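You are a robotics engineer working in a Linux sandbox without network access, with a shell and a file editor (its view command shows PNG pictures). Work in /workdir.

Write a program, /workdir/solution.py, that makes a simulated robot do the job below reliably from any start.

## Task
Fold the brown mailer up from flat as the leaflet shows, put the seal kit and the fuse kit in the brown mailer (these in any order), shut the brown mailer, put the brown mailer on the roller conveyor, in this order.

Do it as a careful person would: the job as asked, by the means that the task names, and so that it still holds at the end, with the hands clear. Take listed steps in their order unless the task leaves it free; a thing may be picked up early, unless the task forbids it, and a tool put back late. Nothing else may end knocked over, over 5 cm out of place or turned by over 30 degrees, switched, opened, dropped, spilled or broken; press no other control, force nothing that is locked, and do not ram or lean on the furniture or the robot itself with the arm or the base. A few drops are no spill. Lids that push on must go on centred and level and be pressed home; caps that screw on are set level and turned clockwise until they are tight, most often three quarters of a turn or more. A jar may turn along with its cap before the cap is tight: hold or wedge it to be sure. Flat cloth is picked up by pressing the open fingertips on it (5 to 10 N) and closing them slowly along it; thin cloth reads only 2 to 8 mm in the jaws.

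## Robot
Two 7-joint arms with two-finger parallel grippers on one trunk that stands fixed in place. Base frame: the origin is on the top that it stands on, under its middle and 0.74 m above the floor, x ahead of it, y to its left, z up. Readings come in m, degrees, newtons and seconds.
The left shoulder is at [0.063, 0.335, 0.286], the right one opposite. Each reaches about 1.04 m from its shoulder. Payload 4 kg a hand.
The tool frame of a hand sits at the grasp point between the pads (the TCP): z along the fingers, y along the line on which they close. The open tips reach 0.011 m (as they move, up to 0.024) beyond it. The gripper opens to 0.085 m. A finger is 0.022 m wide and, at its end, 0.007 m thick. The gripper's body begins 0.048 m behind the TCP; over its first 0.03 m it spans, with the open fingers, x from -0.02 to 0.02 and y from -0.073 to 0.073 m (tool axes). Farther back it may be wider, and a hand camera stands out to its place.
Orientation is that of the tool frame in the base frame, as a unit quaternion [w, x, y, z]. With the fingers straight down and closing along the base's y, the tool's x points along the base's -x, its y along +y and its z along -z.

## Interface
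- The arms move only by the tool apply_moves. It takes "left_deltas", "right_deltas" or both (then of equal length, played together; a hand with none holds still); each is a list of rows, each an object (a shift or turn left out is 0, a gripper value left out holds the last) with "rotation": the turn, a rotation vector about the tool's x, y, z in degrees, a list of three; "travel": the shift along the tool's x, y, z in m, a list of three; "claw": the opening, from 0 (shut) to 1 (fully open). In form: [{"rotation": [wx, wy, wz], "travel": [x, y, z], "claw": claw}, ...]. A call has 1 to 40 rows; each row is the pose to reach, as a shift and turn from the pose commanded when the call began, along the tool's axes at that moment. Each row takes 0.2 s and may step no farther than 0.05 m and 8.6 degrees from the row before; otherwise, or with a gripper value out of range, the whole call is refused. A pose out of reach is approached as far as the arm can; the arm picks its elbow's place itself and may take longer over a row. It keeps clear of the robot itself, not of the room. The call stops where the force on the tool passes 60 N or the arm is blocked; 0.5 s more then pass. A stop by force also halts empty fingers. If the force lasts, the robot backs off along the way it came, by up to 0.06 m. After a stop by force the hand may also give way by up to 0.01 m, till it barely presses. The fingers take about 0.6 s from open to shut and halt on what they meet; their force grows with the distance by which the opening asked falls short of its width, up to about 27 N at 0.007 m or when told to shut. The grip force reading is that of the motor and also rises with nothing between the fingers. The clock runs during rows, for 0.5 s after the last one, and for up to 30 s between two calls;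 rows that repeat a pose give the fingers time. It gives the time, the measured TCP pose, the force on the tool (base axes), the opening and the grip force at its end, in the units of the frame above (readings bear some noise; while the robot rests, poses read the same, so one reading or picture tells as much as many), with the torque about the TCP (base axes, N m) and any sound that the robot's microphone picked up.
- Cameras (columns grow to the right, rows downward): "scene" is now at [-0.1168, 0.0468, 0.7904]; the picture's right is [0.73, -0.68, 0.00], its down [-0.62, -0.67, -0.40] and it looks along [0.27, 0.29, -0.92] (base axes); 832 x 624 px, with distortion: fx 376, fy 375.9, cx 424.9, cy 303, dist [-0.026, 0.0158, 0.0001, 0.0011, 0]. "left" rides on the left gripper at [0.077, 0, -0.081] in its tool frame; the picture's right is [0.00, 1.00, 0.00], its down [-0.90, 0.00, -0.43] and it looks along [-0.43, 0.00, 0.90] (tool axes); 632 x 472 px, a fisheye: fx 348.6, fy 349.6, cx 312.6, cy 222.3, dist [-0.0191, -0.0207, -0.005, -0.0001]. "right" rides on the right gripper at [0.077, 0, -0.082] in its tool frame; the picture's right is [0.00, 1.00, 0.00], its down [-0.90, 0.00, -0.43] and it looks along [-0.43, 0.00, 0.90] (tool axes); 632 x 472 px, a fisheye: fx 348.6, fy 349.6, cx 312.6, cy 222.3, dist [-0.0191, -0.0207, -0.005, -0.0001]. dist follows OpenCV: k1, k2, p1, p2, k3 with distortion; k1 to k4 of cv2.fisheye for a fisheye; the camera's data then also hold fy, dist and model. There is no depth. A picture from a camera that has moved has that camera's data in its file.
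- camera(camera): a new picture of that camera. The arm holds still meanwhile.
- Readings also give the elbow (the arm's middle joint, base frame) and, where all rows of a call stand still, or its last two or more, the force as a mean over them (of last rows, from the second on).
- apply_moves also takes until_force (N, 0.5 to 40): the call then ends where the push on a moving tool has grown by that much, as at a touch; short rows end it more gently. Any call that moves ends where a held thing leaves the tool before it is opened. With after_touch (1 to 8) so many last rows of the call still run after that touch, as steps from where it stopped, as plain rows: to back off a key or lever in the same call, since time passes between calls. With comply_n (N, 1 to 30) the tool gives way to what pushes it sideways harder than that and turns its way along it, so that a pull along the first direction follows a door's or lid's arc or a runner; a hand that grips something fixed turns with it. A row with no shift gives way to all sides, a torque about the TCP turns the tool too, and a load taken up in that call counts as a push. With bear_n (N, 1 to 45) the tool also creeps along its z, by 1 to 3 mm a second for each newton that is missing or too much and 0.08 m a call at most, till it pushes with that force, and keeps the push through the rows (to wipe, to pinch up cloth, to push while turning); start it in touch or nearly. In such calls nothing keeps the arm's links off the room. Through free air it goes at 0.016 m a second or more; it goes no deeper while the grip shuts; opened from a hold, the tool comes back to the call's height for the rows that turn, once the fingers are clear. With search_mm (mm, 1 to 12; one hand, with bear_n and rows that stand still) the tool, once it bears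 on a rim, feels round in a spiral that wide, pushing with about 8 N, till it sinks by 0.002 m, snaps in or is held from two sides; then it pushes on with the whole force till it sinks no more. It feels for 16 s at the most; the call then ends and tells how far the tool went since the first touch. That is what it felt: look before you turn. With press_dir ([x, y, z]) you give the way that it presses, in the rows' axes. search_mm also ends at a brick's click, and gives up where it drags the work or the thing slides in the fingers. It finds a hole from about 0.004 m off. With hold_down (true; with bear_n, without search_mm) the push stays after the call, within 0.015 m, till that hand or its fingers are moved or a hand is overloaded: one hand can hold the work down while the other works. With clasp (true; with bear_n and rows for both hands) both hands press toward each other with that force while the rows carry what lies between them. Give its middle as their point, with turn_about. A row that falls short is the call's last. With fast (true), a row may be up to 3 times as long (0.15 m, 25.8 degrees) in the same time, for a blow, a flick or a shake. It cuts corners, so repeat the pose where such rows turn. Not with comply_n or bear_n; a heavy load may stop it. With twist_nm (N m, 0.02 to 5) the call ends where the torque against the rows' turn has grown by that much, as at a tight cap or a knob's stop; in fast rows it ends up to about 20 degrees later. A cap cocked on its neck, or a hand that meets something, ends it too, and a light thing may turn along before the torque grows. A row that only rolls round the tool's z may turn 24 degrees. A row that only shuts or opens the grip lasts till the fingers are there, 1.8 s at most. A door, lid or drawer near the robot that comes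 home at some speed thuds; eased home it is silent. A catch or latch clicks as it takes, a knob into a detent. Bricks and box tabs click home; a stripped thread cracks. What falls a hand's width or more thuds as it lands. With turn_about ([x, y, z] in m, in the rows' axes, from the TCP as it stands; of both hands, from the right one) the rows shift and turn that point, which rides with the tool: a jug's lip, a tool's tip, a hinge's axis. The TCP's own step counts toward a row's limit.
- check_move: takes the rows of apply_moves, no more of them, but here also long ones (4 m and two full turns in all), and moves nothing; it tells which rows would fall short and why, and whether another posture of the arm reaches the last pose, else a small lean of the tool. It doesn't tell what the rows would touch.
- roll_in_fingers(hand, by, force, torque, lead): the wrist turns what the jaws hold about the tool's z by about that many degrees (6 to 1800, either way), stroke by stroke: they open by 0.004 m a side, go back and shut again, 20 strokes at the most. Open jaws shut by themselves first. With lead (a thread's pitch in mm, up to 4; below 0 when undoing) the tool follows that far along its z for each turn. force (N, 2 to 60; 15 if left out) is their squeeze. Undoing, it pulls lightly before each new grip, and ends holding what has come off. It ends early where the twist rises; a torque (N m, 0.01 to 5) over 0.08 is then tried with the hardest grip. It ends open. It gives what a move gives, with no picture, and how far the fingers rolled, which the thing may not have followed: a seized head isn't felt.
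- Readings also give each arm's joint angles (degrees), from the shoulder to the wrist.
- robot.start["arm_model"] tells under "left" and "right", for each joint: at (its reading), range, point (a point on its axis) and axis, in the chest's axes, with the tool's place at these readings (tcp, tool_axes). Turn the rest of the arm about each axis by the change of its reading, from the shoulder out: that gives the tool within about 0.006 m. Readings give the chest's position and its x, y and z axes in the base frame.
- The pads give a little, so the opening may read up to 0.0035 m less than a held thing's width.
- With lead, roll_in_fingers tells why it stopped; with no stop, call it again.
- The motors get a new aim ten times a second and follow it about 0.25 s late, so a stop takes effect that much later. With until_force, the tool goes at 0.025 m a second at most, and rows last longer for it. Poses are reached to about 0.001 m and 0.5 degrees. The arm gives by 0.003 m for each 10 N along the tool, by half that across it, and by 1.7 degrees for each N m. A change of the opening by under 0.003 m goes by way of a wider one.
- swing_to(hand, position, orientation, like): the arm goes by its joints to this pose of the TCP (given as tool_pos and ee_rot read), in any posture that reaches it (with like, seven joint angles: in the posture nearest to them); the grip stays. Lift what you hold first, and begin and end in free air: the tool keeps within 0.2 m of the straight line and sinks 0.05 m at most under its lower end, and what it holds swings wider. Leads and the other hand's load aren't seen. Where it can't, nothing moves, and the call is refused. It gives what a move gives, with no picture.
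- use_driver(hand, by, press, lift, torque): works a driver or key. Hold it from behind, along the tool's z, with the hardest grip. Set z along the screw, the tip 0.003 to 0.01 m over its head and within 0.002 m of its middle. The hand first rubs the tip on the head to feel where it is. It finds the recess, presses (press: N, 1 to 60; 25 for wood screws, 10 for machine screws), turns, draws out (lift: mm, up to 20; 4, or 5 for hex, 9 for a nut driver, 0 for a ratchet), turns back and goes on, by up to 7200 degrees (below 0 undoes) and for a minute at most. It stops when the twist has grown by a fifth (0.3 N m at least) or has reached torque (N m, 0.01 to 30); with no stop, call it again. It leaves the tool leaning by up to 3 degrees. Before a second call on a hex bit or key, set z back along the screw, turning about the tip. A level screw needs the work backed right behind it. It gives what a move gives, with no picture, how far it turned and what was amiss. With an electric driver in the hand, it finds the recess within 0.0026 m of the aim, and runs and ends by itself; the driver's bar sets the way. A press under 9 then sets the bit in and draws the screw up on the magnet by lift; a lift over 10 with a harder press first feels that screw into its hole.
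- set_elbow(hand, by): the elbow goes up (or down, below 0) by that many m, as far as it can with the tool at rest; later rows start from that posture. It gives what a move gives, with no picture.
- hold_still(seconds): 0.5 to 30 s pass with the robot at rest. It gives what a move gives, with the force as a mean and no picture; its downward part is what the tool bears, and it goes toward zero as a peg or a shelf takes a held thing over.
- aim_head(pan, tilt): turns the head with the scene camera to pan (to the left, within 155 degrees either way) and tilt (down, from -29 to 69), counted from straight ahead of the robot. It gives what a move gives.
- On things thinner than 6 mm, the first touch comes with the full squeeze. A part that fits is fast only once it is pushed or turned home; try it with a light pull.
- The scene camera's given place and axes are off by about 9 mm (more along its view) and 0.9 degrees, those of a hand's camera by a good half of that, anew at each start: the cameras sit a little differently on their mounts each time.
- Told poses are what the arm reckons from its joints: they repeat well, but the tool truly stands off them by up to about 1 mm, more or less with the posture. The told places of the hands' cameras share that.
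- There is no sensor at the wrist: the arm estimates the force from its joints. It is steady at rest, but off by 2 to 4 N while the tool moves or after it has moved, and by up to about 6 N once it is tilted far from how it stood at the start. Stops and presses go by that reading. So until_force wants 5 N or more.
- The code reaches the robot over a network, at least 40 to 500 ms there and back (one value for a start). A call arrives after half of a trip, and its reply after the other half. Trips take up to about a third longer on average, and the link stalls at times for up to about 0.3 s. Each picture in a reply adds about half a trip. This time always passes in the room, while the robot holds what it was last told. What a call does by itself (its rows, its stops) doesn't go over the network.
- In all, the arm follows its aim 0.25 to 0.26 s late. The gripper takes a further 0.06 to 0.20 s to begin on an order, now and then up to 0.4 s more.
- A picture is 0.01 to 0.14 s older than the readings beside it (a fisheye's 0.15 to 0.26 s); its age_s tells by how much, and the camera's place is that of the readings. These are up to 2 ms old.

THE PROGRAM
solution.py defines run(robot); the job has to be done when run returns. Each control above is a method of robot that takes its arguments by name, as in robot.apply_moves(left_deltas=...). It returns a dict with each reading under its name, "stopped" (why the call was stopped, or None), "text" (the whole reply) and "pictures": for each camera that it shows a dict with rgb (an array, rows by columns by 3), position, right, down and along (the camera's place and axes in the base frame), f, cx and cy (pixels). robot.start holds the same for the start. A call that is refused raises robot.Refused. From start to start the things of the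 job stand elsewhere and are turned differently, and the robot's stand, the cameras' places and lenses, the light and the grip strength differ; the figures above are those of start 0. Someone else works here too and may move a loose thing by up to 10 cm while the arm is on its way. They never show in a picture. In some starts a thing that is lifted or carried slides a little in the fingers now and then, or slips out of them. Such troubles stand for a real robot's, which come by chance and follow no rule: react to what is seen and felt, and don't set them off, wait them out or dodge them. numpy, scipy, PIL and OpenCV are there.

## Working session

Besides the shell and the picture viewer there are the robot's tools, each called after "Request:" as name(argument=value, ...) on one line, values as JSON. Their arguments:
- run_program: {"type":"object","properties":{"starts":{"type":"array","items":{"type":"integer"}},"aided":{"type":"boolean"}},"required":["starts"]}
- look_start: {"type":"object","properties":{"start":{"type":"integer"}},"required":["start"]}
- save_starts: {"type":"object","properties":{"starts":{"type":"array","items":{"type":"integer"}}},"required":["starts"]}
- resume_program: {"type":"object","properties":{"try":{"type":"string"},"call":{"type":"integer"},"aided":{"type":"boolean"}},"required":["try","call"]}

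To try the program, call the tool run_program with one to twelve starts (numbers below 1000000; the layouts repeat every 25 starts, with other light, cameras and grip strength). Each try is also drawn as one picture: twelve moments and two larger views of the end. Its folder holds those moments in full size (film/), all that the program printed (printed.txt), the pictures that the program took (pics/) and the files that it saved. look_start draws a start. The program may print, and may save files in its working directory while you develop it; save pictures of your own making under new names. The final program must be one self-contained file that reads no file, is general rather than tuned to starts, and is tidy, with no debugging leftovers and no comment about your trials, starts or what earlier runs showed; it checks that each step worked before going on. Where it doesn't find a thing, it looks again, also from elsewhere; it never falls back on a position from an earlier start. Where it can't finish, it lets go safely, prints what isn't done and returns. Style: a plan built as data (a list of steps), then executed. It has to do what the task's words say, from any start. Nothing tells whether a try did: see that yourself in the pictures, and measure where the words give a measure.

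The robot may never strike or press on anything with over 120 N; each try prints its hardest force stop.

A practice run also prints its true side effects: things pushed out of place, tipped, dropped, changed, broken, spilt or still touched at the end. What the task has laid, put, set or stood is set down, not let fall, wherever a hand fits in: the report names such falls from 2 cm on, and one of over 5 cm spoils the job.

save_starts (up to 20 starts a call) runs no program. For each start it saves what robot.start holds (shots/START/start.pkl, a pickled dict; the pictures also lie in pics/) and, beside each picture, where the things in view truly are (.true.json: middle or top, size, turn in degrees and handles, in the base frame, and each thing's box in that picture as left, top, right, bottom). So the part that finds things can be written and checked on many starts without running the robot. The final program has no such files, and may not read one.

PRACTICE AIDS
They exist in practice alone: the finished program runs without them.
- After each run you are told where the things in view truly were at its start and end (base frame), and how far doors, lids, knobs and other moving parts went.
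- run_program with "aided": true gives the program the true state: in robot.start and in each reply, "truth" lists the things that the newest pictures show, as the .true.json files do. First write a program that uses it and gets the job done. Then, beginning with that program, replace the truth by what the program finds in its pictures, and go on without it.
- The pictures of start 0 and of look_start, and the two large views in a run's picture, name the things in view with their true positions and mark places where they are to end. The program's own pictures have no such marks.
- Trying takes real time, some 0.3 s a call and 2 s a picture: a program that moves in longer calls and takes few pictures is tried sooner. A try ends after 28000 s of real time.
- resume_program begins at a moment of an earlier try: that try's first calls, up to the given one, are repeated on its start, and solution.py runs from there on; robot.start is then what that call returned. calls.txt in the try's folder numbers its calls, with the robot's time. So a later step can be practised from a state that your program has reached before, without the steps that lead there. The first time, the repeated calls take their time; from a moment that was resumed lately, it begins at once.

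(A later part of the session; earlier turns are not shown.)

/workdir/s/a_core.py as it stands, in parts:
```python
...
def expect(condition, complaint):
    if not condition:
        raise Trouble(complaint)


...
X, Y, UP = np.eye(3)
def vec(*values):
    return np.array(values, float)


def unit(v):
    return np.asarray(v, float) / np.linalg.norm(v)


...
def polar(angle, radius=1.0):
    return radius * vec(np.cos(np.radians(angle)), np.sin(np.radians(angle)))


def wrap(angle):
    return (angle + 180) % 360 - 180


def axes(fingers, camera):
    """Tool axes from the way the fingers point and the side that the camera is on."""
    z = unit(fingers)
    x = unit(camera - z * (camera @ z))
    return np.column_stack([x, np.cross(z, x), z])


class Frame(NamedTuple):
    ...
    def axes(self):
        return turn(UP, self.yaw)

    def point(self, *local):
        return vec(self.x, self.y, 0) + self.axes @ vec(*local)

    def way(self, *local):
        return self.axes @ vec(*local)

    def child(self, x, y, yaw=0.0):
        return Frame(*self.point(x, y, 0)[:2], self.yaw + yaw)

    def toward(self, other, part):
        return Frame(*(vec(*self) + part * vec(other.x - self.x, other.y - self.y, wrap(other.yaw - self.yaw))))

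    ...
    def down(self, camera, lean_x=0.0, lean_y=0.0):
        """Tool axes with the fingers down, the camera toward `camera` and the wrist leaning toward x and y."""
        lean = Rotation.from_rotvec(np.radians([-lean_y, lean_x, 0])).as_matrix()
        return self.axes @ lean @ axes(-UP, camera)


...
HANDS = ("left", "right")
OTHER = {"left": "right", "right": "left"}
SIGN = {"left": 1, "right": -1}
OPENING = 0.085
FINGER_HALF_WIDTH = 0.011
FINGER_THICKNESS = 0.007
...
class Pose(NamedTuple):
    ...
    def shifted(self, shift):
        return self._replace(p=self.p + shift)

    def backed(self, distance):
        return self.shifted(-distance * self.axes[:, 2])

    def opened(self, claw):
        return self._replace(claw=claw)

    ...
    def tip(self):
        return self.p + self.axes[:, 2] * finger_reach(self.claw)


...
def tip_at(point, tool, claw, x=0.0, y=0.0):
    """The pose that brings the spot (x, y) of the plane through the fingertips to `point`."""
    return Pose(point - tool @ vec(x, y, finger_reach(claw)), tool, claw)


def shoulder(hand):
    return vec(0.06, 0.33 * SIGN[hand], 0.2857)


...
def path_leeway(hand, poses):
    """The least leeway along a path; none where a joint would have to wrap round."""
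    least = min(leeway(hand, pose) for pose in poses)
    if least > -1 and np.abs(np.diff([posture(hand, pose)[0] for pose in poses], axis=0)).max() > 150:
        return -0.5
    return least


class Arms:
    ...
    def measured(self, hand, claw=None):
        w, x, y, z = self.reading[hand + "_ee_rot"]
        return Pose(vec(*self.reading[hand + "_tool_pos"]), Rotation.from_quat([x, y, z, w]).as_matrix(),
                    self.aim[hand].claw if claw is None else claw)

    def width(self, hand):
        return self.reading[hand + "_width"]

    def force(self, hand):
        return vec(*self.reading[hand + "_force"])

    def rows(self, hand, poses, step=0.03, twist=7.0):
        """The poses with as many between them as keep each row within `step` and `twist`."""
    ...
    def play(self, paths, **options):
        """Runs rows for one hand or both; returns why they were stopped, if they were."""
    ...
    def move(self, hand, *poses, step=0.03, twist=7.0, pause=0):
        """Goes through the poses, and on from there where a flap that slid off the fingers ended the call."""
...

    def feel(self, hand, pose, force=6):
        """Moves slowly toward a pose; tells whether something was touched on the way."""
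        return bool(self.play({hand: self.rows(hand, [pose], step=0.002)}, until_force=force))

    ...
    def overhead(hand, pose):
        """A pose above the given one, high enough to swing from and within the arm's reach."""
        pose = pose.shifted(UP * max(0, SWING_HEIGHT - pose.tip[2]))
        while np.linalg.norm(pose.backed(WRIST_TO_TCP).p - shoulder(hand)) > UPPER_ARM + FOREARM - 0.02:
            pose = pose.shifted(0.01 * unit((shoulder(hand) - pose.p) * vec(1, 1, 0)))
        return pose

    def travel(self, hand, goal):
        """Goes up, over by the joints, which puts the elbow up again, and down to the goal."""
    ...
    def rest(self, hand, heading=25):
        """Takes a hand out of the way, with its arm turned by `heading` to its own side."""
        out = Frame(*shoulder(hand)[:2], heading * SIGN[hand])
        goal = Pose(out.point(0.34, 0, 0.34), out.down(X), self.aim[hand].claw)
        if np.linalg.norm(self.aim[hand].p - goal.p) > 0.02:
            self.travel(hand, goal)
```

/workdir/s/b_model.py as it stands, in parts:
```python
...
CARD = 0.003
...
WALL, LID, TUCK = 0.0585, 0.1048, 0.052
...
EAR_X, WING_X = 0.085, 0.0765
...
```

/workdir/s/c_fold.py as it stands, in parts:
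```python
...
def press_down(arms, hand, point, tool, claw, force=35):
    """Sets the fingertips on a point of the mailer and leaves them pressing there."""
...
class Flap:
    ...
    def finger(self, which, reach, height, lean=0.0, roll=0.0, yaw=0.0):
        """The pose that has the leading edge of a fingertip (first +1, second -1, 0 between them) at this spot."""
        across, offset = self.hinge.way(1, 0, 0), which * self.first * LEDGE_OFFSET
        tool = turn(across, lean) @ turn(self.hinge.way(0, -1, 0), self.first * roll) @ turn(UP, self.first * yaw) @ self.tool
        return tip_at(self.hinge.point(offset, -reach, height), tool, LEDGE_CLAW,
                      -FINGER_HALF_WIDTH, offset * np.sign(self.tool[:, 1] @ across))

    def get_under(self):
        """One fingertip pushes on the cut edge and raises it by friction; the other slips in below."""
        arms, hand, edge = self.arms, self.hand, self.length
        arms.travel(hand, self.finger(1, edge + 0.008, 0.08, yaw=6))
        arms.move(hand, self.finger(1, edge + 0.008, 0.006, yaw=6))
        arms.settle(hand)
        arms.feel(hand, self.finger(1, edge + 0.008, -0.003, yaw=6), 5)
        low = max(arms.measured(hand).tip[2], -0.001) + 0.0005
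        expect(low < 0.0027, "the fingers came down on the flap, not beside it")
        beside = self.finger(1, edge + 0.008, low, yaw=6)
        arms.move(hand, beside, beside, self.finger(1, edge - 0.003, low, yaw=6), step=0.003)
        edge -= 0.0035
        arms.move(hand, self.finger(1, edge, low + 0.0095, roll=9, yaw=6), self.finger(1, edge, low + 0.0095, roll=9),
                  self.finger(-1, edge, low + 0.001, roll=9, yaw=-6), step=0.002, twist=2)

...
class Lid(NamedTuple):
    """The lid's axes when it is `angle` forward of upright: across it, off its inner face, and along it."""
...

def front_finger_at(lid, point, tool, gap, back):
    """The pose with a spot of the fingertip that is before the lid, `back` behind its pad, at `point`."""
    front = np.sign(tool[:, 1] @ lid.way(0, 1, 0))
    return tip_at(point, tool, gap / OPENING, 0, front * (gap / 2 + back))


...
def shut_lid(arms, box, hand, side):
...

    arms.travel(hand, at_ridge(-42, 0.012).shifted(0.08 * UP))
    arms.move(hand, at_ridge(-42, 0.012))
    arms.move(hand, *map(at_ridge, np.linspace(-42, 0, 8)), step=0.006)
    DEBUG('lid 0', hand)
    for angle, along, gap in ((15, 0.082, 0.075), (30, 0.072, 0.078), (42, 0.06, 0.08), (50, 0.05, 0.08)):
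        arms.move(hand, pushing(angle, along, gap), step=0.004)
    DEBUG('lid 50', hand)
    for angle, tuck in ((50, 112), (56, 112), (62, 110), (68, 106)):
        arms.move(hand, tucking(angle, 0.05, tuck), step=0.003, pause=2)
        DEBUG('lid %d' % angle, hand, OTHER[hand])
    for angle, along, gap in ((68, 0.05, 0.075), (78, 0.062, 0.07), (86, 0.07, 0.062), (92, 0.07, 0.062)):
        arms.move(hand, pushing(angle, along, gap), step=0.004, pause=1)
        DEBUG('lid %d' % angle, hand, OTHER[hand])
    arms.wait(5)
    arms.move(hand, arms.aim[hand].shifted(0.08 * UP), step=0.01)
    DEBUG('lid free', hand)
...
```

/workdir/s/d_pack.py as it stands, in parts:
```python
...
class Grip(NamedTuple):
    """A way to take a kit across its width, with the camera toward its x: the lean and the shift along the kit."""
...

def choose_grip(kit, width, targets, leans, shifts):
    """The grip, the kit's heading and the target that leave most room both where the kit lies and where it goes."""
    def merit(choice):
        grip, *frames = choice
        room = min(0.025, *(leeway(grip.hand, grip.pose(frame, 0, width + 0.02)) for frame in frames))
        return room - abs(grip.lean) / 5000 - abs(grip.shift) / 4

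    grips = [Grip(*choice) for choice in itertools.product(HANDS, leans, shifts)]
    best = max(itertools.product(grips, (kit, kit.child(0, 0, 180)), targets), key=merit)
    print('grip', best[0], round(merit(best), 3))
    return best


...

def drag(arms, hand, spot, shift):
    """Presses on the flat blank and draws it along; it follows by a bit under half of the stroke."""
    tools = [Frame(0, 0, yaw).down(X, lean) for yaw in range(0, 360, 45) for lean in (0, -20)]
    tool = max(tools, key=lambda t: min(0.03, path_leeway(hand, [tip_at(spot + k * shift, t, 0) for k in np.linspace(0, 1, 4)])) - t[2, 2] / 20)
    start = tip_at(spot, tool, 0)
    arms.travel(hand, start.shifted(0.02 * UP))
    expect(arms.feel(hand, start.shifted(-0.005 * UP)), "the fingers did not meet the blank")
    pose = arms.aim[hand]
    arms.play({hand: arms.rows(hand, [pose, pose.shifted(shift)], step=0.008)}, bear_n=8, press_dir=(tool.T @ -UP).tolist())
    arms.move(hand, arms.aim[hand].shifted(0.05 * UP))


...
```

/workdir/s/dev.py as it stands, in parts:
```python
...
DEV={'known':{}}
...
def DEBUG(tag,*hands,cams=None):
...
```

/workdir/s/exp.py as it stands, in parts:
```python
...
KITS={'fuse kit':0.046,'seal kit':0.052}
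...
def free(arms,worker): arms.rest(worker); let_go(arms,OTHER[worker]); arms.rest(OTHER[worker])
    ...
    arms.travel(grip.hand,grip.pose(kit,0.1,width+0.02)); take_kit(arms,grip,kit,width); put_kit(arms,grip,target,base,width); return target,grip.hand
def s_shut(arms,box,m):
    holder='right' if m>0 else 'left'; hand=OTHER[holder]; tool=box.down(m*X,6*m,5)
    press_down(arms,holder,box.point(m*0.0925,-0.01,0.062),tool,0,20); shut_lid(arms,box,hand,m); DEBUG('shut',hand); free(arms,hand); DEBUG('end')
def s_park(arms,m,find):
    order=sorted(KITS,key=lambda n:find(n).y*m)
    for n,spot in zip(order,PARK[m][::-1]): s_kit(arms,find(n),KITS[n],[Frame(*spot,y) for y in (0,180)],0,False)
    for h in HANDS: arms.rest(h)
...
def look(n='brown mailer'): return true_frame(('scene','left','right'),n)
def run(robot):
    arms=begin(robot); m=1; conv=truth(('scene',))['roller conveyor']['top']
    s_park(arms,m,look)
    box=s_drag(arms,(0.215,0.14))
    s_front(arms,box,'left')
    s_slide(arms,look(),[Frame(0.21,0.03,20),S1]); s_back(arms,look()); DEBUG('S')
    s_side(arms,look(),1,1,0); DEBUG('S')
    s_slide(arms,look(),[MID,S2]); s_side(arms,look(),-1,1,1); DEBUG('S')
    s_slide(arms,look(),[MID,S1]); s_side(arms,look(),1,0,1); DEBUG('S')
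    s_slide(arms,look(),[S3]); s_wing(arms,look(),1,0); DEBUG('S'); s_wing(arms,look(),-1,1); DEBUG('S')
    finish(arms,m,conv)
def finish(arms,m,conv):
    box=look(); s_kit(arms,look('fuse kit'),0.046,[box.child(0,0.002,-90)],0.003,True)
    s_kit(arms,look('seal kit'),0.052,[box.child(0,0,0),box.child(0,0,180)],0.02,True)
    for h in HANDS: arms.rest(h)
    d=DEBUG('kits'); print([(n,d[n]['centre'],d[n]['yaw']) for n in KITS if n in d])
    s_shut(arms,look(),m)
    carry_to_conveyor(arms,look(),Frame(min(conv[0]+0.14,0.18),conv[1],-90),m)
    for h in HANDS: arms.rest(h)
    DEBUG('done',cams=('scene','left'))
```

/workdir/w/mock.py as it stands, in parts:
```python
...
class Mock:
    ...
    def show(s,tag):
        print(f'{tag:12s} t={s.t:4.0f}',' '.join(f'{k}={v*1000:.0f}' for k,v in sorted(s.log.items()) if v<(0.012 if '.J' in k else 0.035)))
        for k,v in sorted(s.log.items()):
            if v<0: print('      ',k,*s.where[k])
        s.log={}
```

```bash
cd /workdir; sed -n '/^def crease_wing/,/^def shut_lid/p' runs/032_start22/solution.py | head -50; grep -n "^def s_wing" -A12 runs/032_start22/solution.py | cut -c1-220;  grep -E "^w" runs/032_start22/printed.txt | head -12 | cut -c1-130
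```

```text
def crease_wing(arms, box, hand, side, lid_angle, gap):
    """From the side, one finger swings the wing round; then the jaws press it back onto the lid."""
    def pose(angle, out, off, opening, back=0.0):
        lid = Lid(box, angle)
        cos, sin = polar(35)
        tool = axes(-lid.way(side * cos, 0, sin), lid.way(side * sin, 0, -cos))
        return front_finger_at(lid, lid.point(side * (WING_X + out), off, 0.058), tool, opening, back)

    def swinging(angle):
        out, off = polar(angle, 0.034) + polar(angle - 90, 0.002)
        out += 0.006 * np.sin(np.radians(angle))
        return pose(lid_angle + np.interp(angle, (0, 60, 120), (0, 8, 5)), out, off, np.interp(angle, (0, 70), (0.005, 0.06)),
                    np.interp(angle, (60, 120), (FINGER_THICKNESS, 0)))

    arms.travel(hand, pose(lid_angle, 0.11, -0.022, 0.005))
    arms.move(hand, pose(lid_angle, 0.034, -0.022, 0.005), step=0.015)
    for a in (0, 30, 60, 90, 115):
        arms.move(hand, *[swinging(x) for x in np.linspace(max(0, a - 25), a, 4)], step=0.006)
        DEBUG('wing %d' % a, hand)
    arms.move(hand, swinging(135), pose(lid_angle, -0.027, 0.02, 0.03), step=0.004)
    DEBUG('wing 135', hand)
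    arms.move(hand, pose(lid_angle, -0.027, gap - CARD / 2, gap), step=0.003, pause=3)
    DEBUG('wing shut', hand)
    return pose


def crease_tuck(arms, lid, hand, side, gap):
    """While the other hand holds the lid, one finger swings the tuck flap round; then the jaws press it onto the lid."""
    tool = axes(-lid.way(0, 0, 1), lid.way(side, 0, 0))

    def pose(out, off, opening, back=0.0):
        return front_finger_at(lid, lid.point(side * 0.005, off, LID + out), tool, opening, back)

    def swinging(angle):
        out, off = polar(angle, 0.038) + polar(angle - 90, 0.002)
        return pose(out, off, np.interp(angle, (0, 70), (0.005, 0.06)), np.interp(angle, (60, 120), (FINGER_THICKNESS, 0)))

    arms.travel(hand, pose(0.09, -0.022, 0.005))
    arms.move(hand, pose(0.038, -0.022, 0.005), step=0.015)
    for a in (0, 30, 60, 90, 115):
        arms.move(hand, *[swinging(x) for x in np.linspace(max(0, a - 25), a, 4)], step=0.006)
        DEBUG('tuck %d' % a, hand, OTHER[hand])
    arms.move(hand, swinging(135), pose(-0.03, 0.022, 0.032), step=0.004)
    DEBUG('tuck 135', hand, OTHER[hand])
    arms.move(hand, pose(-0.03, gap - CARD / 2, gap), step=0.003, pause=3)
    DEBUG('tuck shut', hand, OTHER[hand])
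    return pose


def shut_lid(arms, box, hand, side):
805:def s_wing(arms,box,side,tuck,gap=0.012):
806-    lam=DEV['known'].get('lid',-43)
807-    hand='right' if side>0 else 'left'; other=OTHER[hand]; hold_far(arms,box,other,side); pose=crease_wing(arms,box,hand,side,lam,gap)
808-    held=lambda a: pose(a,-0.027,gap-CARD/2,gap)
809-    if tuck:
810-        let_go(arms,other); arms.rest(other)
811-        arms.move(hand,held(lam).opened(0),pause=2); arms.move(hand,*[pose(a,-0.027,0.0045,0.006).opened(0) for a in np.linspace(lam,-20,5)],step=0.005); DEBUG('lid up',hand)
812-        tp=crease_tuck(arms,Lid(box,-20),other,-side,0.008); arms.wait(CREASE_SECONDS)
813-        arms.move(other,tp(-0.03,0.06,0.075),pause=2); arms.move(other,tp(0.08,0.06,0.075)); DEBUG('tuck free',other); arms.rest(other)
814-        arms.move(hand,*[held(a).opened(0) for a in np.linspace(-20,lam,5)],step=0.005)
815-    else: arms.wait(CREASE_SECONDS)
816-    arms.move(hand,pose(lam,-0.027,0.06,0.08),step=0.006,pause=2); arms.move(hand,pose(lam,0.06,0.06,0.08),step=0.015); DEBUG('wing free',hand)
817-    arms.rest(hand)
wing 0 t=800 |r e=[ 4 -5  1] F=[  5 -17   4] w=0.0059 | [0.204, 0.003, 0.002] -87.0 B=87 LBe=-65 lid=-43 RBe=-65 Ri=90 Rw=16 click
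wing 30 t=802 |r e=[0 0 0] F=[ 0 -4 -3] w=0.0281 | [0.204, 0.003, 0.002] -87.0 lid=-35 Rw=36 click, click
wing 60 t=804 |r e=[0 0 0] F=[ 0 -5 -2] w=0.0519 | [0.204, 0.003, 0.002] -87.0 lid=-26 Rw=54 click, click
wing 90 t=805 |r e=[0 0 0] F=[ 0 -4 -1] w=0.0601 | [0.204, 0.003, 0.002] -87.0 lid=-26 Rw=80 click, click
wing 115 t=806 |r e=[0 0 0] F=[ 1 -4 -2] w=0.0601 | [0.204, 0.003, 0.002] -87.0 lid=-29 Rw=104 click, click
wing 135 t=808 |r e=[-1  0  0] F=[ 0 -6 -2] w=0.0304 | [0.204, 0.002, 0.002] -87.0 lid=-40 Rw=135 click, click
wing shut t=811 |r e=[ 0  0 -1] F=[ 0 -2 -6] w=0.0129 | [0.204, 0.002, 0.002] -87.0 lid=-31 Rw=164 click, click
wing free t=831 |r e=[-1 -1  0] F=[-1 -2 -2] w=0.08 | [0.204, 0.001, 0.002] -87.0 lid=-36 Rw=99 click, click
wing 0 t=890 |l e=[ 1 -1  0] F=[-1  1  2] w=0.0059 | [0.206, 0.0, 0.002] -85.0 Lw=3 Lwallt=94 lid=-30 Rw=97 click, click
wing 30 t=892 |l e=[2 0 0] F=[1 3 0] w=0.0285 | [0.206, 0.0, 0.002] -85.0 Lw=15 lid=-20 click, click
wing 60 t=894 |l e=[1 0 1] F=[2 3 2] w=0.0523 | [0.206, 0.0, 0.002] -85.0 Lw=52 lid=-20 Rw=96 click, click
wing 90 t=895 |l e=[ 1 -1  0] F=[ 1  4 -1] w=0.0605 | [0.206, 0.0, 0.002] -85.0 Lw=92 lid=-21 click, click
```

```bash
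cd /workdir
cat > w/wing.py <<'E'
import numpy as np
# quasi-static: lid (elastic + plastic), wing virgin
def e(phi): return np.interp(phi,(0,8,32,47,71,91,122,160),(0,8,20,27,38,44,57,71))
def lidM(d,band,soft):  # elastic degrees for deflection d
    d=np.maximum(d-band,0); return np.where(d<soft,d,soft+0.45*(d-soft))
def run(path,err,band,soft,ratio,mu,ds):
    d=0;out=[];rprev=None
    for (o,off,s,dn) in path:
        s=s+ds
        a=np.radians(dn+err); py,pz=s*np.sin(a)+off*np.cos(a),s*np.cos(a)-off*np.sin(a)
        D=np.arange(-30,70,0.25); b=np.radians(D)
        of=py*np.cos(b)-pz*np.sin(b); ss=py*np.sin(b)+pz*np.cos(b)
        phi=np.degrees(np.arctan2(of,o)); r=np.hypot(of,o)
        F=np.where(phi>0,e(phi)*ratio/r,0)
        sg=0 if rprev is None else np.clip((r-rprev)/0.0002,-1,1)
        fo=F*(np.cos(np.radians(phi))+mu*sg*np.sin(np.radians(phi)))
        net=fo*ss-np.where(D>=0,lidM(D,band,soft),D)
        i=np.argmin(abs(D-d))
        if net[i]>0:
            while i<len(D)-1 and net[i]>0: i+=1
        else:
            while i>0 and net[i]<0: i-=1
        d=D[i]; rprev=r[i]; out.append((d,phi[i],r[i]))
    return np.array(out)
def mk(s,rs,offs):
    A=np.linspace(-10,130,57); p=[]
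    for a in A:
        r=np.interp(a,(0,50,100),rs); p.append((r*np.cos(np.radians(a)),r*np.sin(np.radians(a)),s,np.interp(a,(0,30,60,90,130),offs)))
    return p
import itertools
for s,rs,offs in [(0.052,(.034,.034,.034),(0,4,8,6.5,5)),(0.045,(.04,.036,.03),(6,18,20,12,5)),(0.042,(.04,.036,.03),(8,18,20,14,5)),(0.042,(.04,.036,.03),(8,16,16,12,5)),(0.042,(.038,.034,.03),(10,22,24,18,8))]:
    ok=0;n=0;rm=0;dm=0;rmin=1
    for err,band,soft,ratio,mu,ds in itertools.product((-6,0,6),(0,8),(12,27),(0.55,0.62,0.75),(0,0.5),(-0.008,0,0.01)):
        o=run(mk(s,rs,offs),err,band,soft,ratio,mu,ds); n+=1; g=o[-1,1]>100; ok+=g
        if g: rm=max(rm,o[:,2].max()); dm=max(dm,o[:,0].max()); rmin=min(rmin,o[:,2].min())
    print(s,rs,offs,round(ok/n,2),'rmax',round(rm,4),'rmin',round(rmin,4),'dmax',dm)
E
python3 w/wing.py
```

```text
0.052 (0.034, 0.034, 0.034) (0, 4, 8, 6.5, 5) 1.0 rmax 0.0542 rmin 0.0015 dmax 50.5
0.045 (0.04, 0.036, 0.03) (6, 18, 20, 12, 5) 1.0 rmax 0.0504 rmin 0.0014 dmax 56.75
0.042 (0.04, 0.036, 0.03) (8, 18, 20, 14, 5) 1.0 rmax 0.0496 rmin 0.0014 dmax 59.25
0.042 (0.04, 0.036, 0.03) (8, 16, 16, 12, 5) 1.0 rmax 0.0468 rmin 0.0014 dmax 56.25
0.042 (0.038, 0.034, 0.03) (10, 22, 24, 18, 8) 1.0 rmax 0.0511 rmin 0.0014 dmax 62.5
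```

```bash
cd /workdir; python3 - <<'E'
import re
src=open('w/wing.py').read().split('import itertools')[0]
exec(src)
import itertools
def ev(s,rs,offs):
    ok=0;n=0;rm=0;dm=0;rmin=1
    for err,band,soft,ratio,mu,ds in itertools.product((-5,5),(0,8),(12,27),(0.55,0.72),(0,0.5),(-0.008,0.008)):
        o=run(mk(s,rs,offs),err,band,soft,ratio,mu,ds); n+=1; g=o[:,2].min()>0.015; ok+=g
        if g: rm=max(rm,o[:40,2].max()); dm=max(dm,o[:,0].max()); rmin=min(rmin,o[:,2].min())
    print(s,rs,offs,round(ok/n,2),'rmax',round(rm,4),'rmin',round(rmin,4),'dmax',dm)
for a in [(0.052,(.034,.034,.034),(0,4,8,6.5,5)),(0.045,(.04,.036,.03),(6,18,20,12,5)),(0.042,(.04,.036,.03),(8,18,20,14,5)),(0.042,(.04,.036,.03),(8,16,16,12,5)),(0.042,(.038,.034,.03),(10,22,24,18,8)),(0.042,(.04,.038,.034),(10,22,24,16,5)),(0.036,(.038,.036,.032),(10,20,20,12,5)),(0.036,(.036,.034,.032),(10,20,22,14,5)),(0.03,(.034,.032,.03),(10,20,20,12,5))]: ev(*a)
E
```

```text
0.052 (0.034, 0.034, 0.034) (0, 4, 8, 6.5, 5) 0.27 rmax 0.0418 rmin 0.0209 dmax 25.25
0.045 (0.04, 0.036, 0.03) (6, 18, 20, 12, 5) 0.77 rmax 0.0491 rmin 0.0297 dmax 24.75
0.042 (0.04, 0.036, 0.03) (8, 18, 20, 14, 5) 0.83 rmax 0.0483 rmin 0.0278 dmax 29.5
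0.042 (0.04, 0.036, 0.03) (8, 16, 16, 12, 5) 0.75 rmax 0.0449 rmin 0.026 dmax 25.25
0.042 (0.038, 0.034, 0.03) (10, 22, 24, 18, 8) 0.89 rmax 0.0497 rmin 0.0294 dmax 27.0
0.042 (0.04, 0.038, 0.034) (10, 22, 24, 16, 5) 0.92 rmax 0.0535 rmin 0.0339 dmax 27.25
0.036 (0.038, 0.036, 0.032) (10, 20, 20, 12, 5) 0.91 rmax 0.0472 rmin 0.0318 dmax 23.75
0.036 (0.036, 0.034, 0.032) (10, 20, 22, 14, 5) 0.92 rmax 0.0468 rmin 0.0271 dmax 27.0
0.03 (0.034, 0.032, 0.03) (10, 20, 20, 12, 5) 0.92 rmax 0.042 rmin 0.0248 dmax 23.75
```

```bash
cd /workdir; python3 - <<'E'
import re
p='s/c_fold.py'; s=open(p).read()
a=s.index("        arms.feel(hand, self.finger(1, edge + 0.008, -0.003, yaw=6), 5)"); b=s.index("        arms.move(hand, self.finger(1, edge, low + 0.0095, roll=9, yaw=6)")
s=s[:a]+'''        for _ in range(2):
            arms.feel(hand, self.finger(1, edge + 0.008, -0.003, yaw=6), 5)
            low = max(arms.measured(hand).tip[2], -0.001) + 0.0005
            if low < 0.0017:
                break
        expect(low < 0.0027, "the fingers came down on the flap, not beside it")
        beside = self.finger(1, edge + 0.008, low, yaw=6)
        arms.move(hand, beside, beside)
        met = arms.feel(hand, self.finger(1, edge - 0.007, low, yaw=6), 5, step=0.001)
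        edge += 0.008 - (arms.measured(hand).p - beside.p) @ self.hinge.way(0, 1, 0)
        print('edge: low %.4f off %.4f' % (low, edge - self.length), met, arms.force(hand))
        expect(met, "the fingers did not meet the edge of the flap")
        arms.move(hand, self.finger(1, edge - 0.002, low, yaw=6), step=0.003)
        edge -= 0.0028
'''+s[b:]
a=s.index("def front_finger_at"); b=s.index("def shut_lid")
s=s[:a]+'''def from_side(lid, side, out, off, along, gap, back=0.0):
    """The pose astride an end of the lid, with a spot of the fingertip before it, `back` behind its pad, at this place.

    `out` counts from the wing's crease, `off` from the lid's middle plane and `along` from the lid's own crease.
    """
    cos, sin = polar(35)
    tool = axes(-lid.way(side * cos, 0, sin), lid.way(side * sin, 0, -cos))
    front = np.sign(tool[:, 1] @ lid.way(0, 1, 0))
    return tip_at(lid.point(side * (WING_X + out), off, along), tool, gap / OPENING, -FINGER_HALF_WIDTH, front * (gap / 2 + back))


def crease_wing(arms, lid, hand, side):
    """One finger swings the wing round, allowing for the lid's give; then the jaws press it back toward the lid."""
    def pose(out, off, gap, back=0.0, give=0.0):
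        return from_side(lid._replace(angle=lid.angle + give), side, out, off, 0.042, gap, back)

    def swinging(angle):
        out, off = polar(angle, np.interp(angle, (0, 100), (0.038, 0.032))) + polar(angle - 90, CARD / 2)
        return pose(out, off, np.interp(angle, (0, 90), (0.005, 0.06)), np.interp(angle, (60, 120), (FINGER_THICKNESS, 0)),
                    np.interp(angle, (0, 30, 60, 90, 130), (10, 20, 22, 14, 5)))

    arms.travel(hand, pose(0.11, -0.026, 0.005))
    arms.move(hand, pose(0.038, -0.026, 0.005), step=0.015)
    for a in (30, 60, 90):
        arms.move(hand, *map(swinging, np.linspace(a - 30, a, 6)), step=0.005)
        DEBUG('wing %d' % a, hand)
    arms.move(hand, *map(swinging, np.linspace(90, 135, 8)), pose(-0.033, 0.02, 0.03), step=0.005)
    arms.move(hand, pose(-0.033, 0.0105, 0.012), step=0.003, pause=20)
    DEBUG('wing shut', hand)
    arms.move(hand, pose(-0.033, 0.06, 0.08), step=0.006, pause=2)
    arms.move(hand, pose(0.06, 0.06, 0.08), step=0.015)


def crease_tuck(arms, lid, hand, side):
    """While the other hand pinches the lid by one end, the shut fingers swing the tuck flap round."""
    holder, tool = OTHER[hand], axes(-lid.way(0, 0, 1), -lid.way(0, 1, 0))

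    def astride(out, gap):
        return from_side(lid, side, out, gap / 2, 0.062, gap)

    def swinging(angle, radius=0.04):
        out, off = polar(angle, radius) + polar(angle - 90, CARD / 2)
        return tip_at(lid.point(side * 0.025, off, LID + out), tool, 0, np.interp(angle, (70, 110), (-FINGER_HALF_WIDTH, FINGER_HALF_WIDTH)))

    arms.travel(holder, astride(0.08, 0.05))
    arms.move(holder, astride(-0.019, 0.05), step=0.015)
    arms.move(holder, astride(-0.019, CARD).opened(0), pause=4)
    expect(0.001 < arms.width(holder) < 0.005, "the lid is not between the fingers")
    DEBUG('lid held', holder)
    arms.travel(hand, swinging(-15, 0.09))
    arms.move(hand, swinging(-25), step=0.015)
    for a in (45, 90, 132):
        arms.move(hand, *map(swinging, np.linspace(a - 42, a, 7)), step=0.005)
        DEBUG('tuck %d' % a, hand, holder)
    arms.move(hand, swinging(132), pause=12)
    arms.move(hand, *map(swinging, np.linspace(125, 50, 8)), swinging(30, 0.09))
    arms.move(holder, astride(-0.019, 0.04), pause=2)
    arms.move(holder, astride(0.08, 0.04), step=0.015)


'''+s[b:]
a=s.index("    for angle, tuck in ((50, 112)")
s=s.replace("((50, 112), (56, 112), (62, 110), (68, 106))","((54, 90), (56, 112), (62, 110), (68, 106))")
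open(p,'w').write(s)

p='s/a_core.py'; s=open(p).read()
s=s.replace('''    def feel(self, hand, pose, force=6):''','''    def feel(self, hand, pose, force=6, step=0.002):''').replace("self.rows(hand, [pose], step=0.002)}, until_force=force)","self.rows(hand, [pose], step)}, until_force=force)")
a=s.index("        while np.linalg.norm(pose.backed(WRIST"); b=s.index("        return pose\n",a)
s=s[:a]+'''        while np.linalg.norm((pose.p - shoulder(OTHER[hand]))[:2]) < 0.22:
            pose = pose.shifted(0.01 * unit(vec(1, SIGN[hand], 0)))
'''+s[a:]
open(p,'w').write(s)

p='s/d_pack.py'; s=open(p).read()
a=s.index("def choose_grip"); b=s.index("def drag")
s=s[:a]+'''def kit_path(grip, kit, target, width, base, height):
    """The poses that lift a kit to `height`, carry it straight over and lower it to just above `base`."""
    over = [grip.pose(kit.toward(target, t), height, width) for t in np.linspace(0, 1, 7)]
    return [grip.pose(kit, 0, width), *over, grip.pose(target, base + 0.012, width)]


def choose_grip(kit, width, targets, leans, shifts, base, height):
    """The grip, the kit's heading and the target that leave most room all the way."""
    def merit(choice):
        grip = choice[0]
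        room = path_leeway(grip.hand, kit_path(*choice, width + 0.02, base, height))
        return min(0.025, room) - abs(grip.lean) / 5000 - abs(grip.shift) / 4 - abs(wrap(choice[1].yaw - choice[2].yaw)) / 1e5

    grips = [Grip(*choice) for choice in itertools.product(HANDS, leans, shifts)]
    best = max(itertools.product(grips, (kit, kit.child(0, 0, 180)), targets), key=merit)
    print('grip', best[0], round(merit(best), 3))
    return best


def move_kit(arms, grip, kit, target, width, base, height):
    hand = grip.hand
    start, *path = (pose.opened(0) for pose in kit_path(grip, kit, target, width, base, height))
    ready = start.opened((width + 0.02) / OPENING)
    arms.move(hand, ready.shifted(0.04 * UP))
    arms.move(hand, ready, step=0.01)
    arms.move(hand, start, pause=2)
    expect(abs(arms.width(hand) - width) < 0.006, "the kit is not between the fingers")
    expect(not arms.play({hand: arms.rows(hand, path, step=0.018)}), "the kit slipped from the fingers")
    arms.feel(hand, path[-1].shifted(-0.018 * UP), 5)
    print('put: above', round(arms.measured(hand).p[2] - path[-1].p[2] + 0.012, 4), arms.force(hand))
    loose = arms.aim[hand].shifted(0.001 * UP).opened((width + 0.005) / OPENING)
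    arms.move(hand, loose, pause=3)
    arms.move(hand, loose.shifted(0.1 * UP), step=0.015)


'''+s[b:]
open(p,'w').write(s)

p='s/exp.py'; s=open(p).read()
a=s.index("def s_wing"); b=s.index("def s_shut")
s=s[:a]+'''def lid_now(box): DEBUG('w'); return Lid(box,DEV['known'].get('lid',-41)+DEV['known'].get('B',88)-90)
def s_tuck(arms,box,side=-1):
    hand='left' if side>0 else 'right'
    crease_tuck(arms,lid_now(box),hand,side); DEBUG('tuck free',hand); arms.rest(hand); arms.rest(OTHER[hand])
def s_wing(arms,box,side):
    lid=lid_now(box); hand='right' if side>0 else 'left'
    press_down(arms,OTHER[hand],box.point(-0.035*side,-0.012,CARD),box.down(-side*X,-8*side,-4),0); crease_wing(arms,lid,hand,side); DEBUG('wing free',hand); free(arms,hand)
def s_kit(arms,find,width,targets,base,into):
    for _ in range(3):
        height=0.085 if into else 0.03
        grip,kit,target=choose_grip(find(),width,targets,*(((0,),(0,)) if into else ((0,-15,15,-30,30,-42),(0,-0.02,0.02))),base,height); arms.rest(OTHER[grip.hand],75)
        arms.travel(grip.hand,grip.pose(kit,0.1,width+0.02))
        try: return move_kit(arms,grip,kit,target,width,base,height)
        except Trouble as e:
            print('RETRY',e); arms.move(grip.hand,arms.aim[grip.hand].shifted(0.1*UP)); arms.rest(grip.hand)
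'''+s[b:]
s=s.replace("s_kit(arms,find(n),KITS[n]","s_kit(arms,lambda:find(n),KITS[n]").replace("look('fuse kit')","lambda:look('fuse kit')").replace("look('seal kit')","lambda:look('seal kit')")
s=s.replace("s_wing(arms,look(),1,0); DEBUG('S'); s_wing(arms,look(),-1,1); DEBUG('S')\n","late(arms,m,conv)\ndef late(arms,m,conv):\n    s_tuck(arms,look()); s_wing(arms,look(),1); s_wing(arms,look(),-1); DEBUG('S')\n")
open(p,'w').write(s)
E
cat w/m1.py; cat w/mock.py | head -70
```

```text
from mock import *
F=S.Frame; m=Mock(); a=S.begin(m); a.note=S.Arms.note.__get__(a); board=None
import mock; mock.board=lambda b:1
B=F(0.217,0.152,112); S.s_front(a,B,'left'); m.show('front')
S.s_slide(a,B,[F(0.21,0.03,20),S.S1]); m.show(f'slide')
S.s_back(a,S.S1); m.show('back'); M=S.MID
for A,B in ((S.S1,[M,S.S2]),(S.S2,[M,S.S1]),(S.S1,[S.S3])): S.s_slide(a,A,B); m.show(f'sl{B[-1].yaw}')
S.s_side(a,S.S1,1,1,0); m.show('ears+'); S.s_side(a,S.S1,1,0,1); m.show('roll+'); S.s_side(a,S.S2,-1,1,1); m.show('side-')
S.s_wing(a,S.S3,1,0); m.show('wing+'); S.s_wing(a,S.S3,-1,1); m.show('wing-')
for k in (1,):
  B=S.S3
  for (n,w),spot in zip(S.KITS.items(),S.PARK[k]): S.s_kit(a,F(*spot,0),w,[B,B.child(0,0,180)] if w>0.05 else [B.child(0,0,-90)],0.003,True); m.show('box kit')
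  for h in S.HANDS: a.rest(h)
  S.s_shut(a,B,k); m.show('shut')
  for g in ((0.125,0.575),(0.18,0.625)) if k>0 else ((0.18,-0.56),):
    S.carry_to_conveyor(a,B,F(*g,-90),k); m.show('carry')
    for h in S.HANDS: a.rest(h)
    m.log={}
import sys,numpy as np,importlib.util
from scipy.spatial.transform import Rotation as Rot
sp=importlib.util.spec_from_file_location('S','/workdir/solution.py'); S=importlib.util.module_from_spec(sp); sp.loader.exec_module(S)
S.expect=lambda c,m:None; S.DEV['mock']=True
def board(b):  # leaflet of layout B, nearest case
    x,y,z,r=b.T; t=np.clip((x-0.345)*0.5+z*0.866,0,0.305); d=np.hypot(x-0.345-0.5*t,z-0.866*t)
    return np.min(np.hypot(d,np.maximum(0,np.maximum(y-0.08,-0.42-y)))-r)
class Mock:
    Refused=RuntimeError
    def __init__(s):
        s.P={h:S.Pose(S.vec(.36,.46*S.SIGN[h],.34),S.axes(-S.UP,S.X),0) for h in S.HANDS}; s.t=0; s.start=s.reply(); s.log={}; s.q={}; s.where={}
    def reply(s,stop=None):
        r=dict(stopped=stop,time=s.t,text='',heard='click click')
        for h,p in s.P.items():
            x,y,z,w=Rot.from_matrix(p.axes).as_quat(); r.update({h+'_tool_pos':p.p,h+'_ee_rot':[w,x,y,z],h+'_width':max(.0097,p.claw*.085),h+'_force':[0,0,0]})
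        return r
    def low(s,k,v):
        if v<s.log.get(k,9):
            s.log[k]=v; import traceback
            h='left' if k[0]=='l' else 'right'; s.where[k]=([f'{f.name}:{f.lineno}' for f in traceback.extract_stack() if 'solution' in f.filename and f.name not in('play','move')][-2:],s.P[h].tip.round(3))
    def check(s,hs):
        B={}
        for h,p in s.P.items():
            f=S.posture(h,p)
            if f is None: s.low(h[0]+'.reach',-1); return
            B[h]=S.arm_balls(h,p,f[1],f[2])
            if h in hs:
                m=S.JOINT_LIMITS-abs(f[0]); 
                for j in (3,5,6): s.low(f'{h[0]}.J{j+1}',m[j]/1000)
                if h in s.q and abs(s.q[h]-f[0]).max()>100: s.low(h[0]+'.JUMP',-1)
                s.q[h]=f[0]; L=S.JOINT_LIMITS.copy(); S.JOINT_LIMITS+=999; s.low(h[0]+'.post',S.leeway(h,p)); S.JOINT_LIMITS[:]=L; s.low(h[0]+'.leaf',board(B[h]))
        a,b=B.values(); s.low('arms',(np.linalg.norm(a[:,None,:3]-b[None,:,:3],axis=2)-a[:,None,3]-b[None,:,3]).min())
    def apply_moves(s,left_deltas=None,right_deltas=None,until_force=None,**kw):
        D={h:d for h,d in (('left',left_deltas),('right',right_deltas)) if d}; P0=dict(s.P)
        for k in range(len(next(iter(D.values())))):
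            for h,d in D.items():
                p=P0[h]; s.P[h]=S.Pose(p.p+p.axes@d[k]['travel'],p.axes@Rot.from_rotvec(np.radians(d[k]['rotation'])).as_matrix(),d[k]['claw'])
            s.t+=.2; s.check(D)
            if until_force and s.P[h].tip[2]<0.002: return s.reply('touch')
        return s.reply()
    def swing_to(s,hand,position,orientation,like=None):
        w,x,y,z=orientation; s.P[hand]=S.Pose(np.array(position),Rot.from_quat([x,y,z,w]).as_matrix(),s.P[hand].claw); s.q.pop(hand,0); s.t+=4; return s.reply()
    def hold_still(s,seconds): s.t+=seconds; return s.reply()
    def show(s,tag):
        print(f'{tag:12s} t={s.t:4.0f}',' '.join(f'{k}={v*1000:.0f}' for k,v in sorted(s.log.items()) if v<(0.012 if '.J' in k else 0.035)))
        for k,v in sorted(s.log.items()):
            if v<0: print('      ',k,*s.where[k])
        s.log={}
```

```bash
cd /workdir; python3 - <<'E'
p='w/m1.py'; s=open(p).read()
s=s.replace("S.s_wing(a,S.S3,1,0); m.show('wing+'); S.s_wing(a,S.S3,-1,1); m.show('wing-')","S.s_tuck(a,S.S3); m.show('tuck'); S.s_wing(a,S.S3,1); m.show('wing+'); S.s_wing(a,S.S3,-1); m.show('wing-')")
s=s.replace("S.s_kit(a,F(*spot,0),w","S.s_kit(a,lambda:F(*spot,0),w")
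s=s.replace("B=F(0.217,0.152,112);","""for K in ({'seal kit':F(.292,-.174,-92),'fuse kit':F(.153,-.103,-75)},{'seal kit':F(.171,-.124,174),'fuse kit':F(.259,-.268,-109)}): S.s_park(a,1,K.get); m.show('park')
B=F(0.217,0.152,112);""")
open(p,'w').write(s)
E
sh w/mk; cd w; time python3 m1.py | grep -v "^put\|^edge"
```

```text
grip Grip(hand='left', lean=15, shift=0) 0.021
grip Grip(hand='left', lean=0, shift=0) 0.024
park         t=  45 arms=35 l.J6=10 l.post=27
grip Grip(hand='left', lean=15, shift=0) 0.021
grip Grip(hand='left', lean=0, shift=0) 0.025
park         t=  89 arms=35 l.J6=10 l.post=27
front        t= 150 arms=6 r.post=32
slide        t= 175 r.post=31
back         t= 251 arms=26 r.J4=4 r.post=32
sl-134       t= 271 l.post=15
sl-46        t= 291 l.post=15
sl-90        t= 308 
ears+        t= 362 arms=34 l.post=31
roll+        t= 438 arms=9 l.J4=6 l.post=27
side-        t= 542 arms=9 r.J4=6 r.post=27
tuck         t= 579 r.J6=-12 r.post=32
       r.J6 ['crease_tuck:633', 'travel:309'] [0.397 0.011 0.3  ]
wing+        t= 625 l.J4=6 l.J7=-3 l.JUMP=-1000 r.J4=6
       l.J7 ['press_down:352', 'feel:269'] [0.188 0.035 0.01 ]
       l.JUMP ['press_down:352', 'feel:269'] [0.188 0.035 0.008]
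wing-        t= 672 l.J4=6 r.J4=6 r.J7=-3 r.JUMP=-1000
       r.J7 ['press_down:352', 'feel:269'] [ 0.188 -0.035  0.01 ]
       r.JUMP ['press_down:352', 'feel:269'] [ 0.188 -0.035  0.008]
grip Grip(hand='left', lean=0, shift=0) 0.023
box kit      t= 695 arms=35 l.post=28
grip Grip(hand='left', lean=0, shift=0) 0.01
box kit      t= 714 arms=18 l.post=11
shut         t= 785 arms=11 l.J7=11 l.post=25 r.J4=6
carry        t= 822 r.J4=2 r.post=12
carry        t= 870 r.J4=2
real	0m5.719s
user	0m5.516s
sys	0m0.124s
```

```bash
cd /workdir; sed -i 's/box.point(-0.035\*side,-0.012,CARD),box.down(-side\*X,-8\*side,-4)/box.point(-0.035*side,-0.016,CARD),box.down(-side*X+0.2*Y,-7*side,-2)/' s/exp.py
sed -i 's/holder, tool = OTHER\[hand\], axes(-lid.way(0, 0, 1), -lid.way(0, 1, 0))/holder, tool = OTHER[hand], lid.box.down(Y, 0, 20)/' s/c_fold.py
sh w/mk; cd w; python3 m1.py | grep -A3 "^tuck\|^wing"
```

```text
tuck         t= 579 r.J6=10
wing+        t= 626 l.J4=7 r.J4=6
wing-        t= 673 l.J4=6 r.J4=7
grip Grip(hand='left', lean=0, shift=0) 0.023
put: above -0.006 [0. 0. 0.]
box kit      t= 696 arms=35 l.post=28
```

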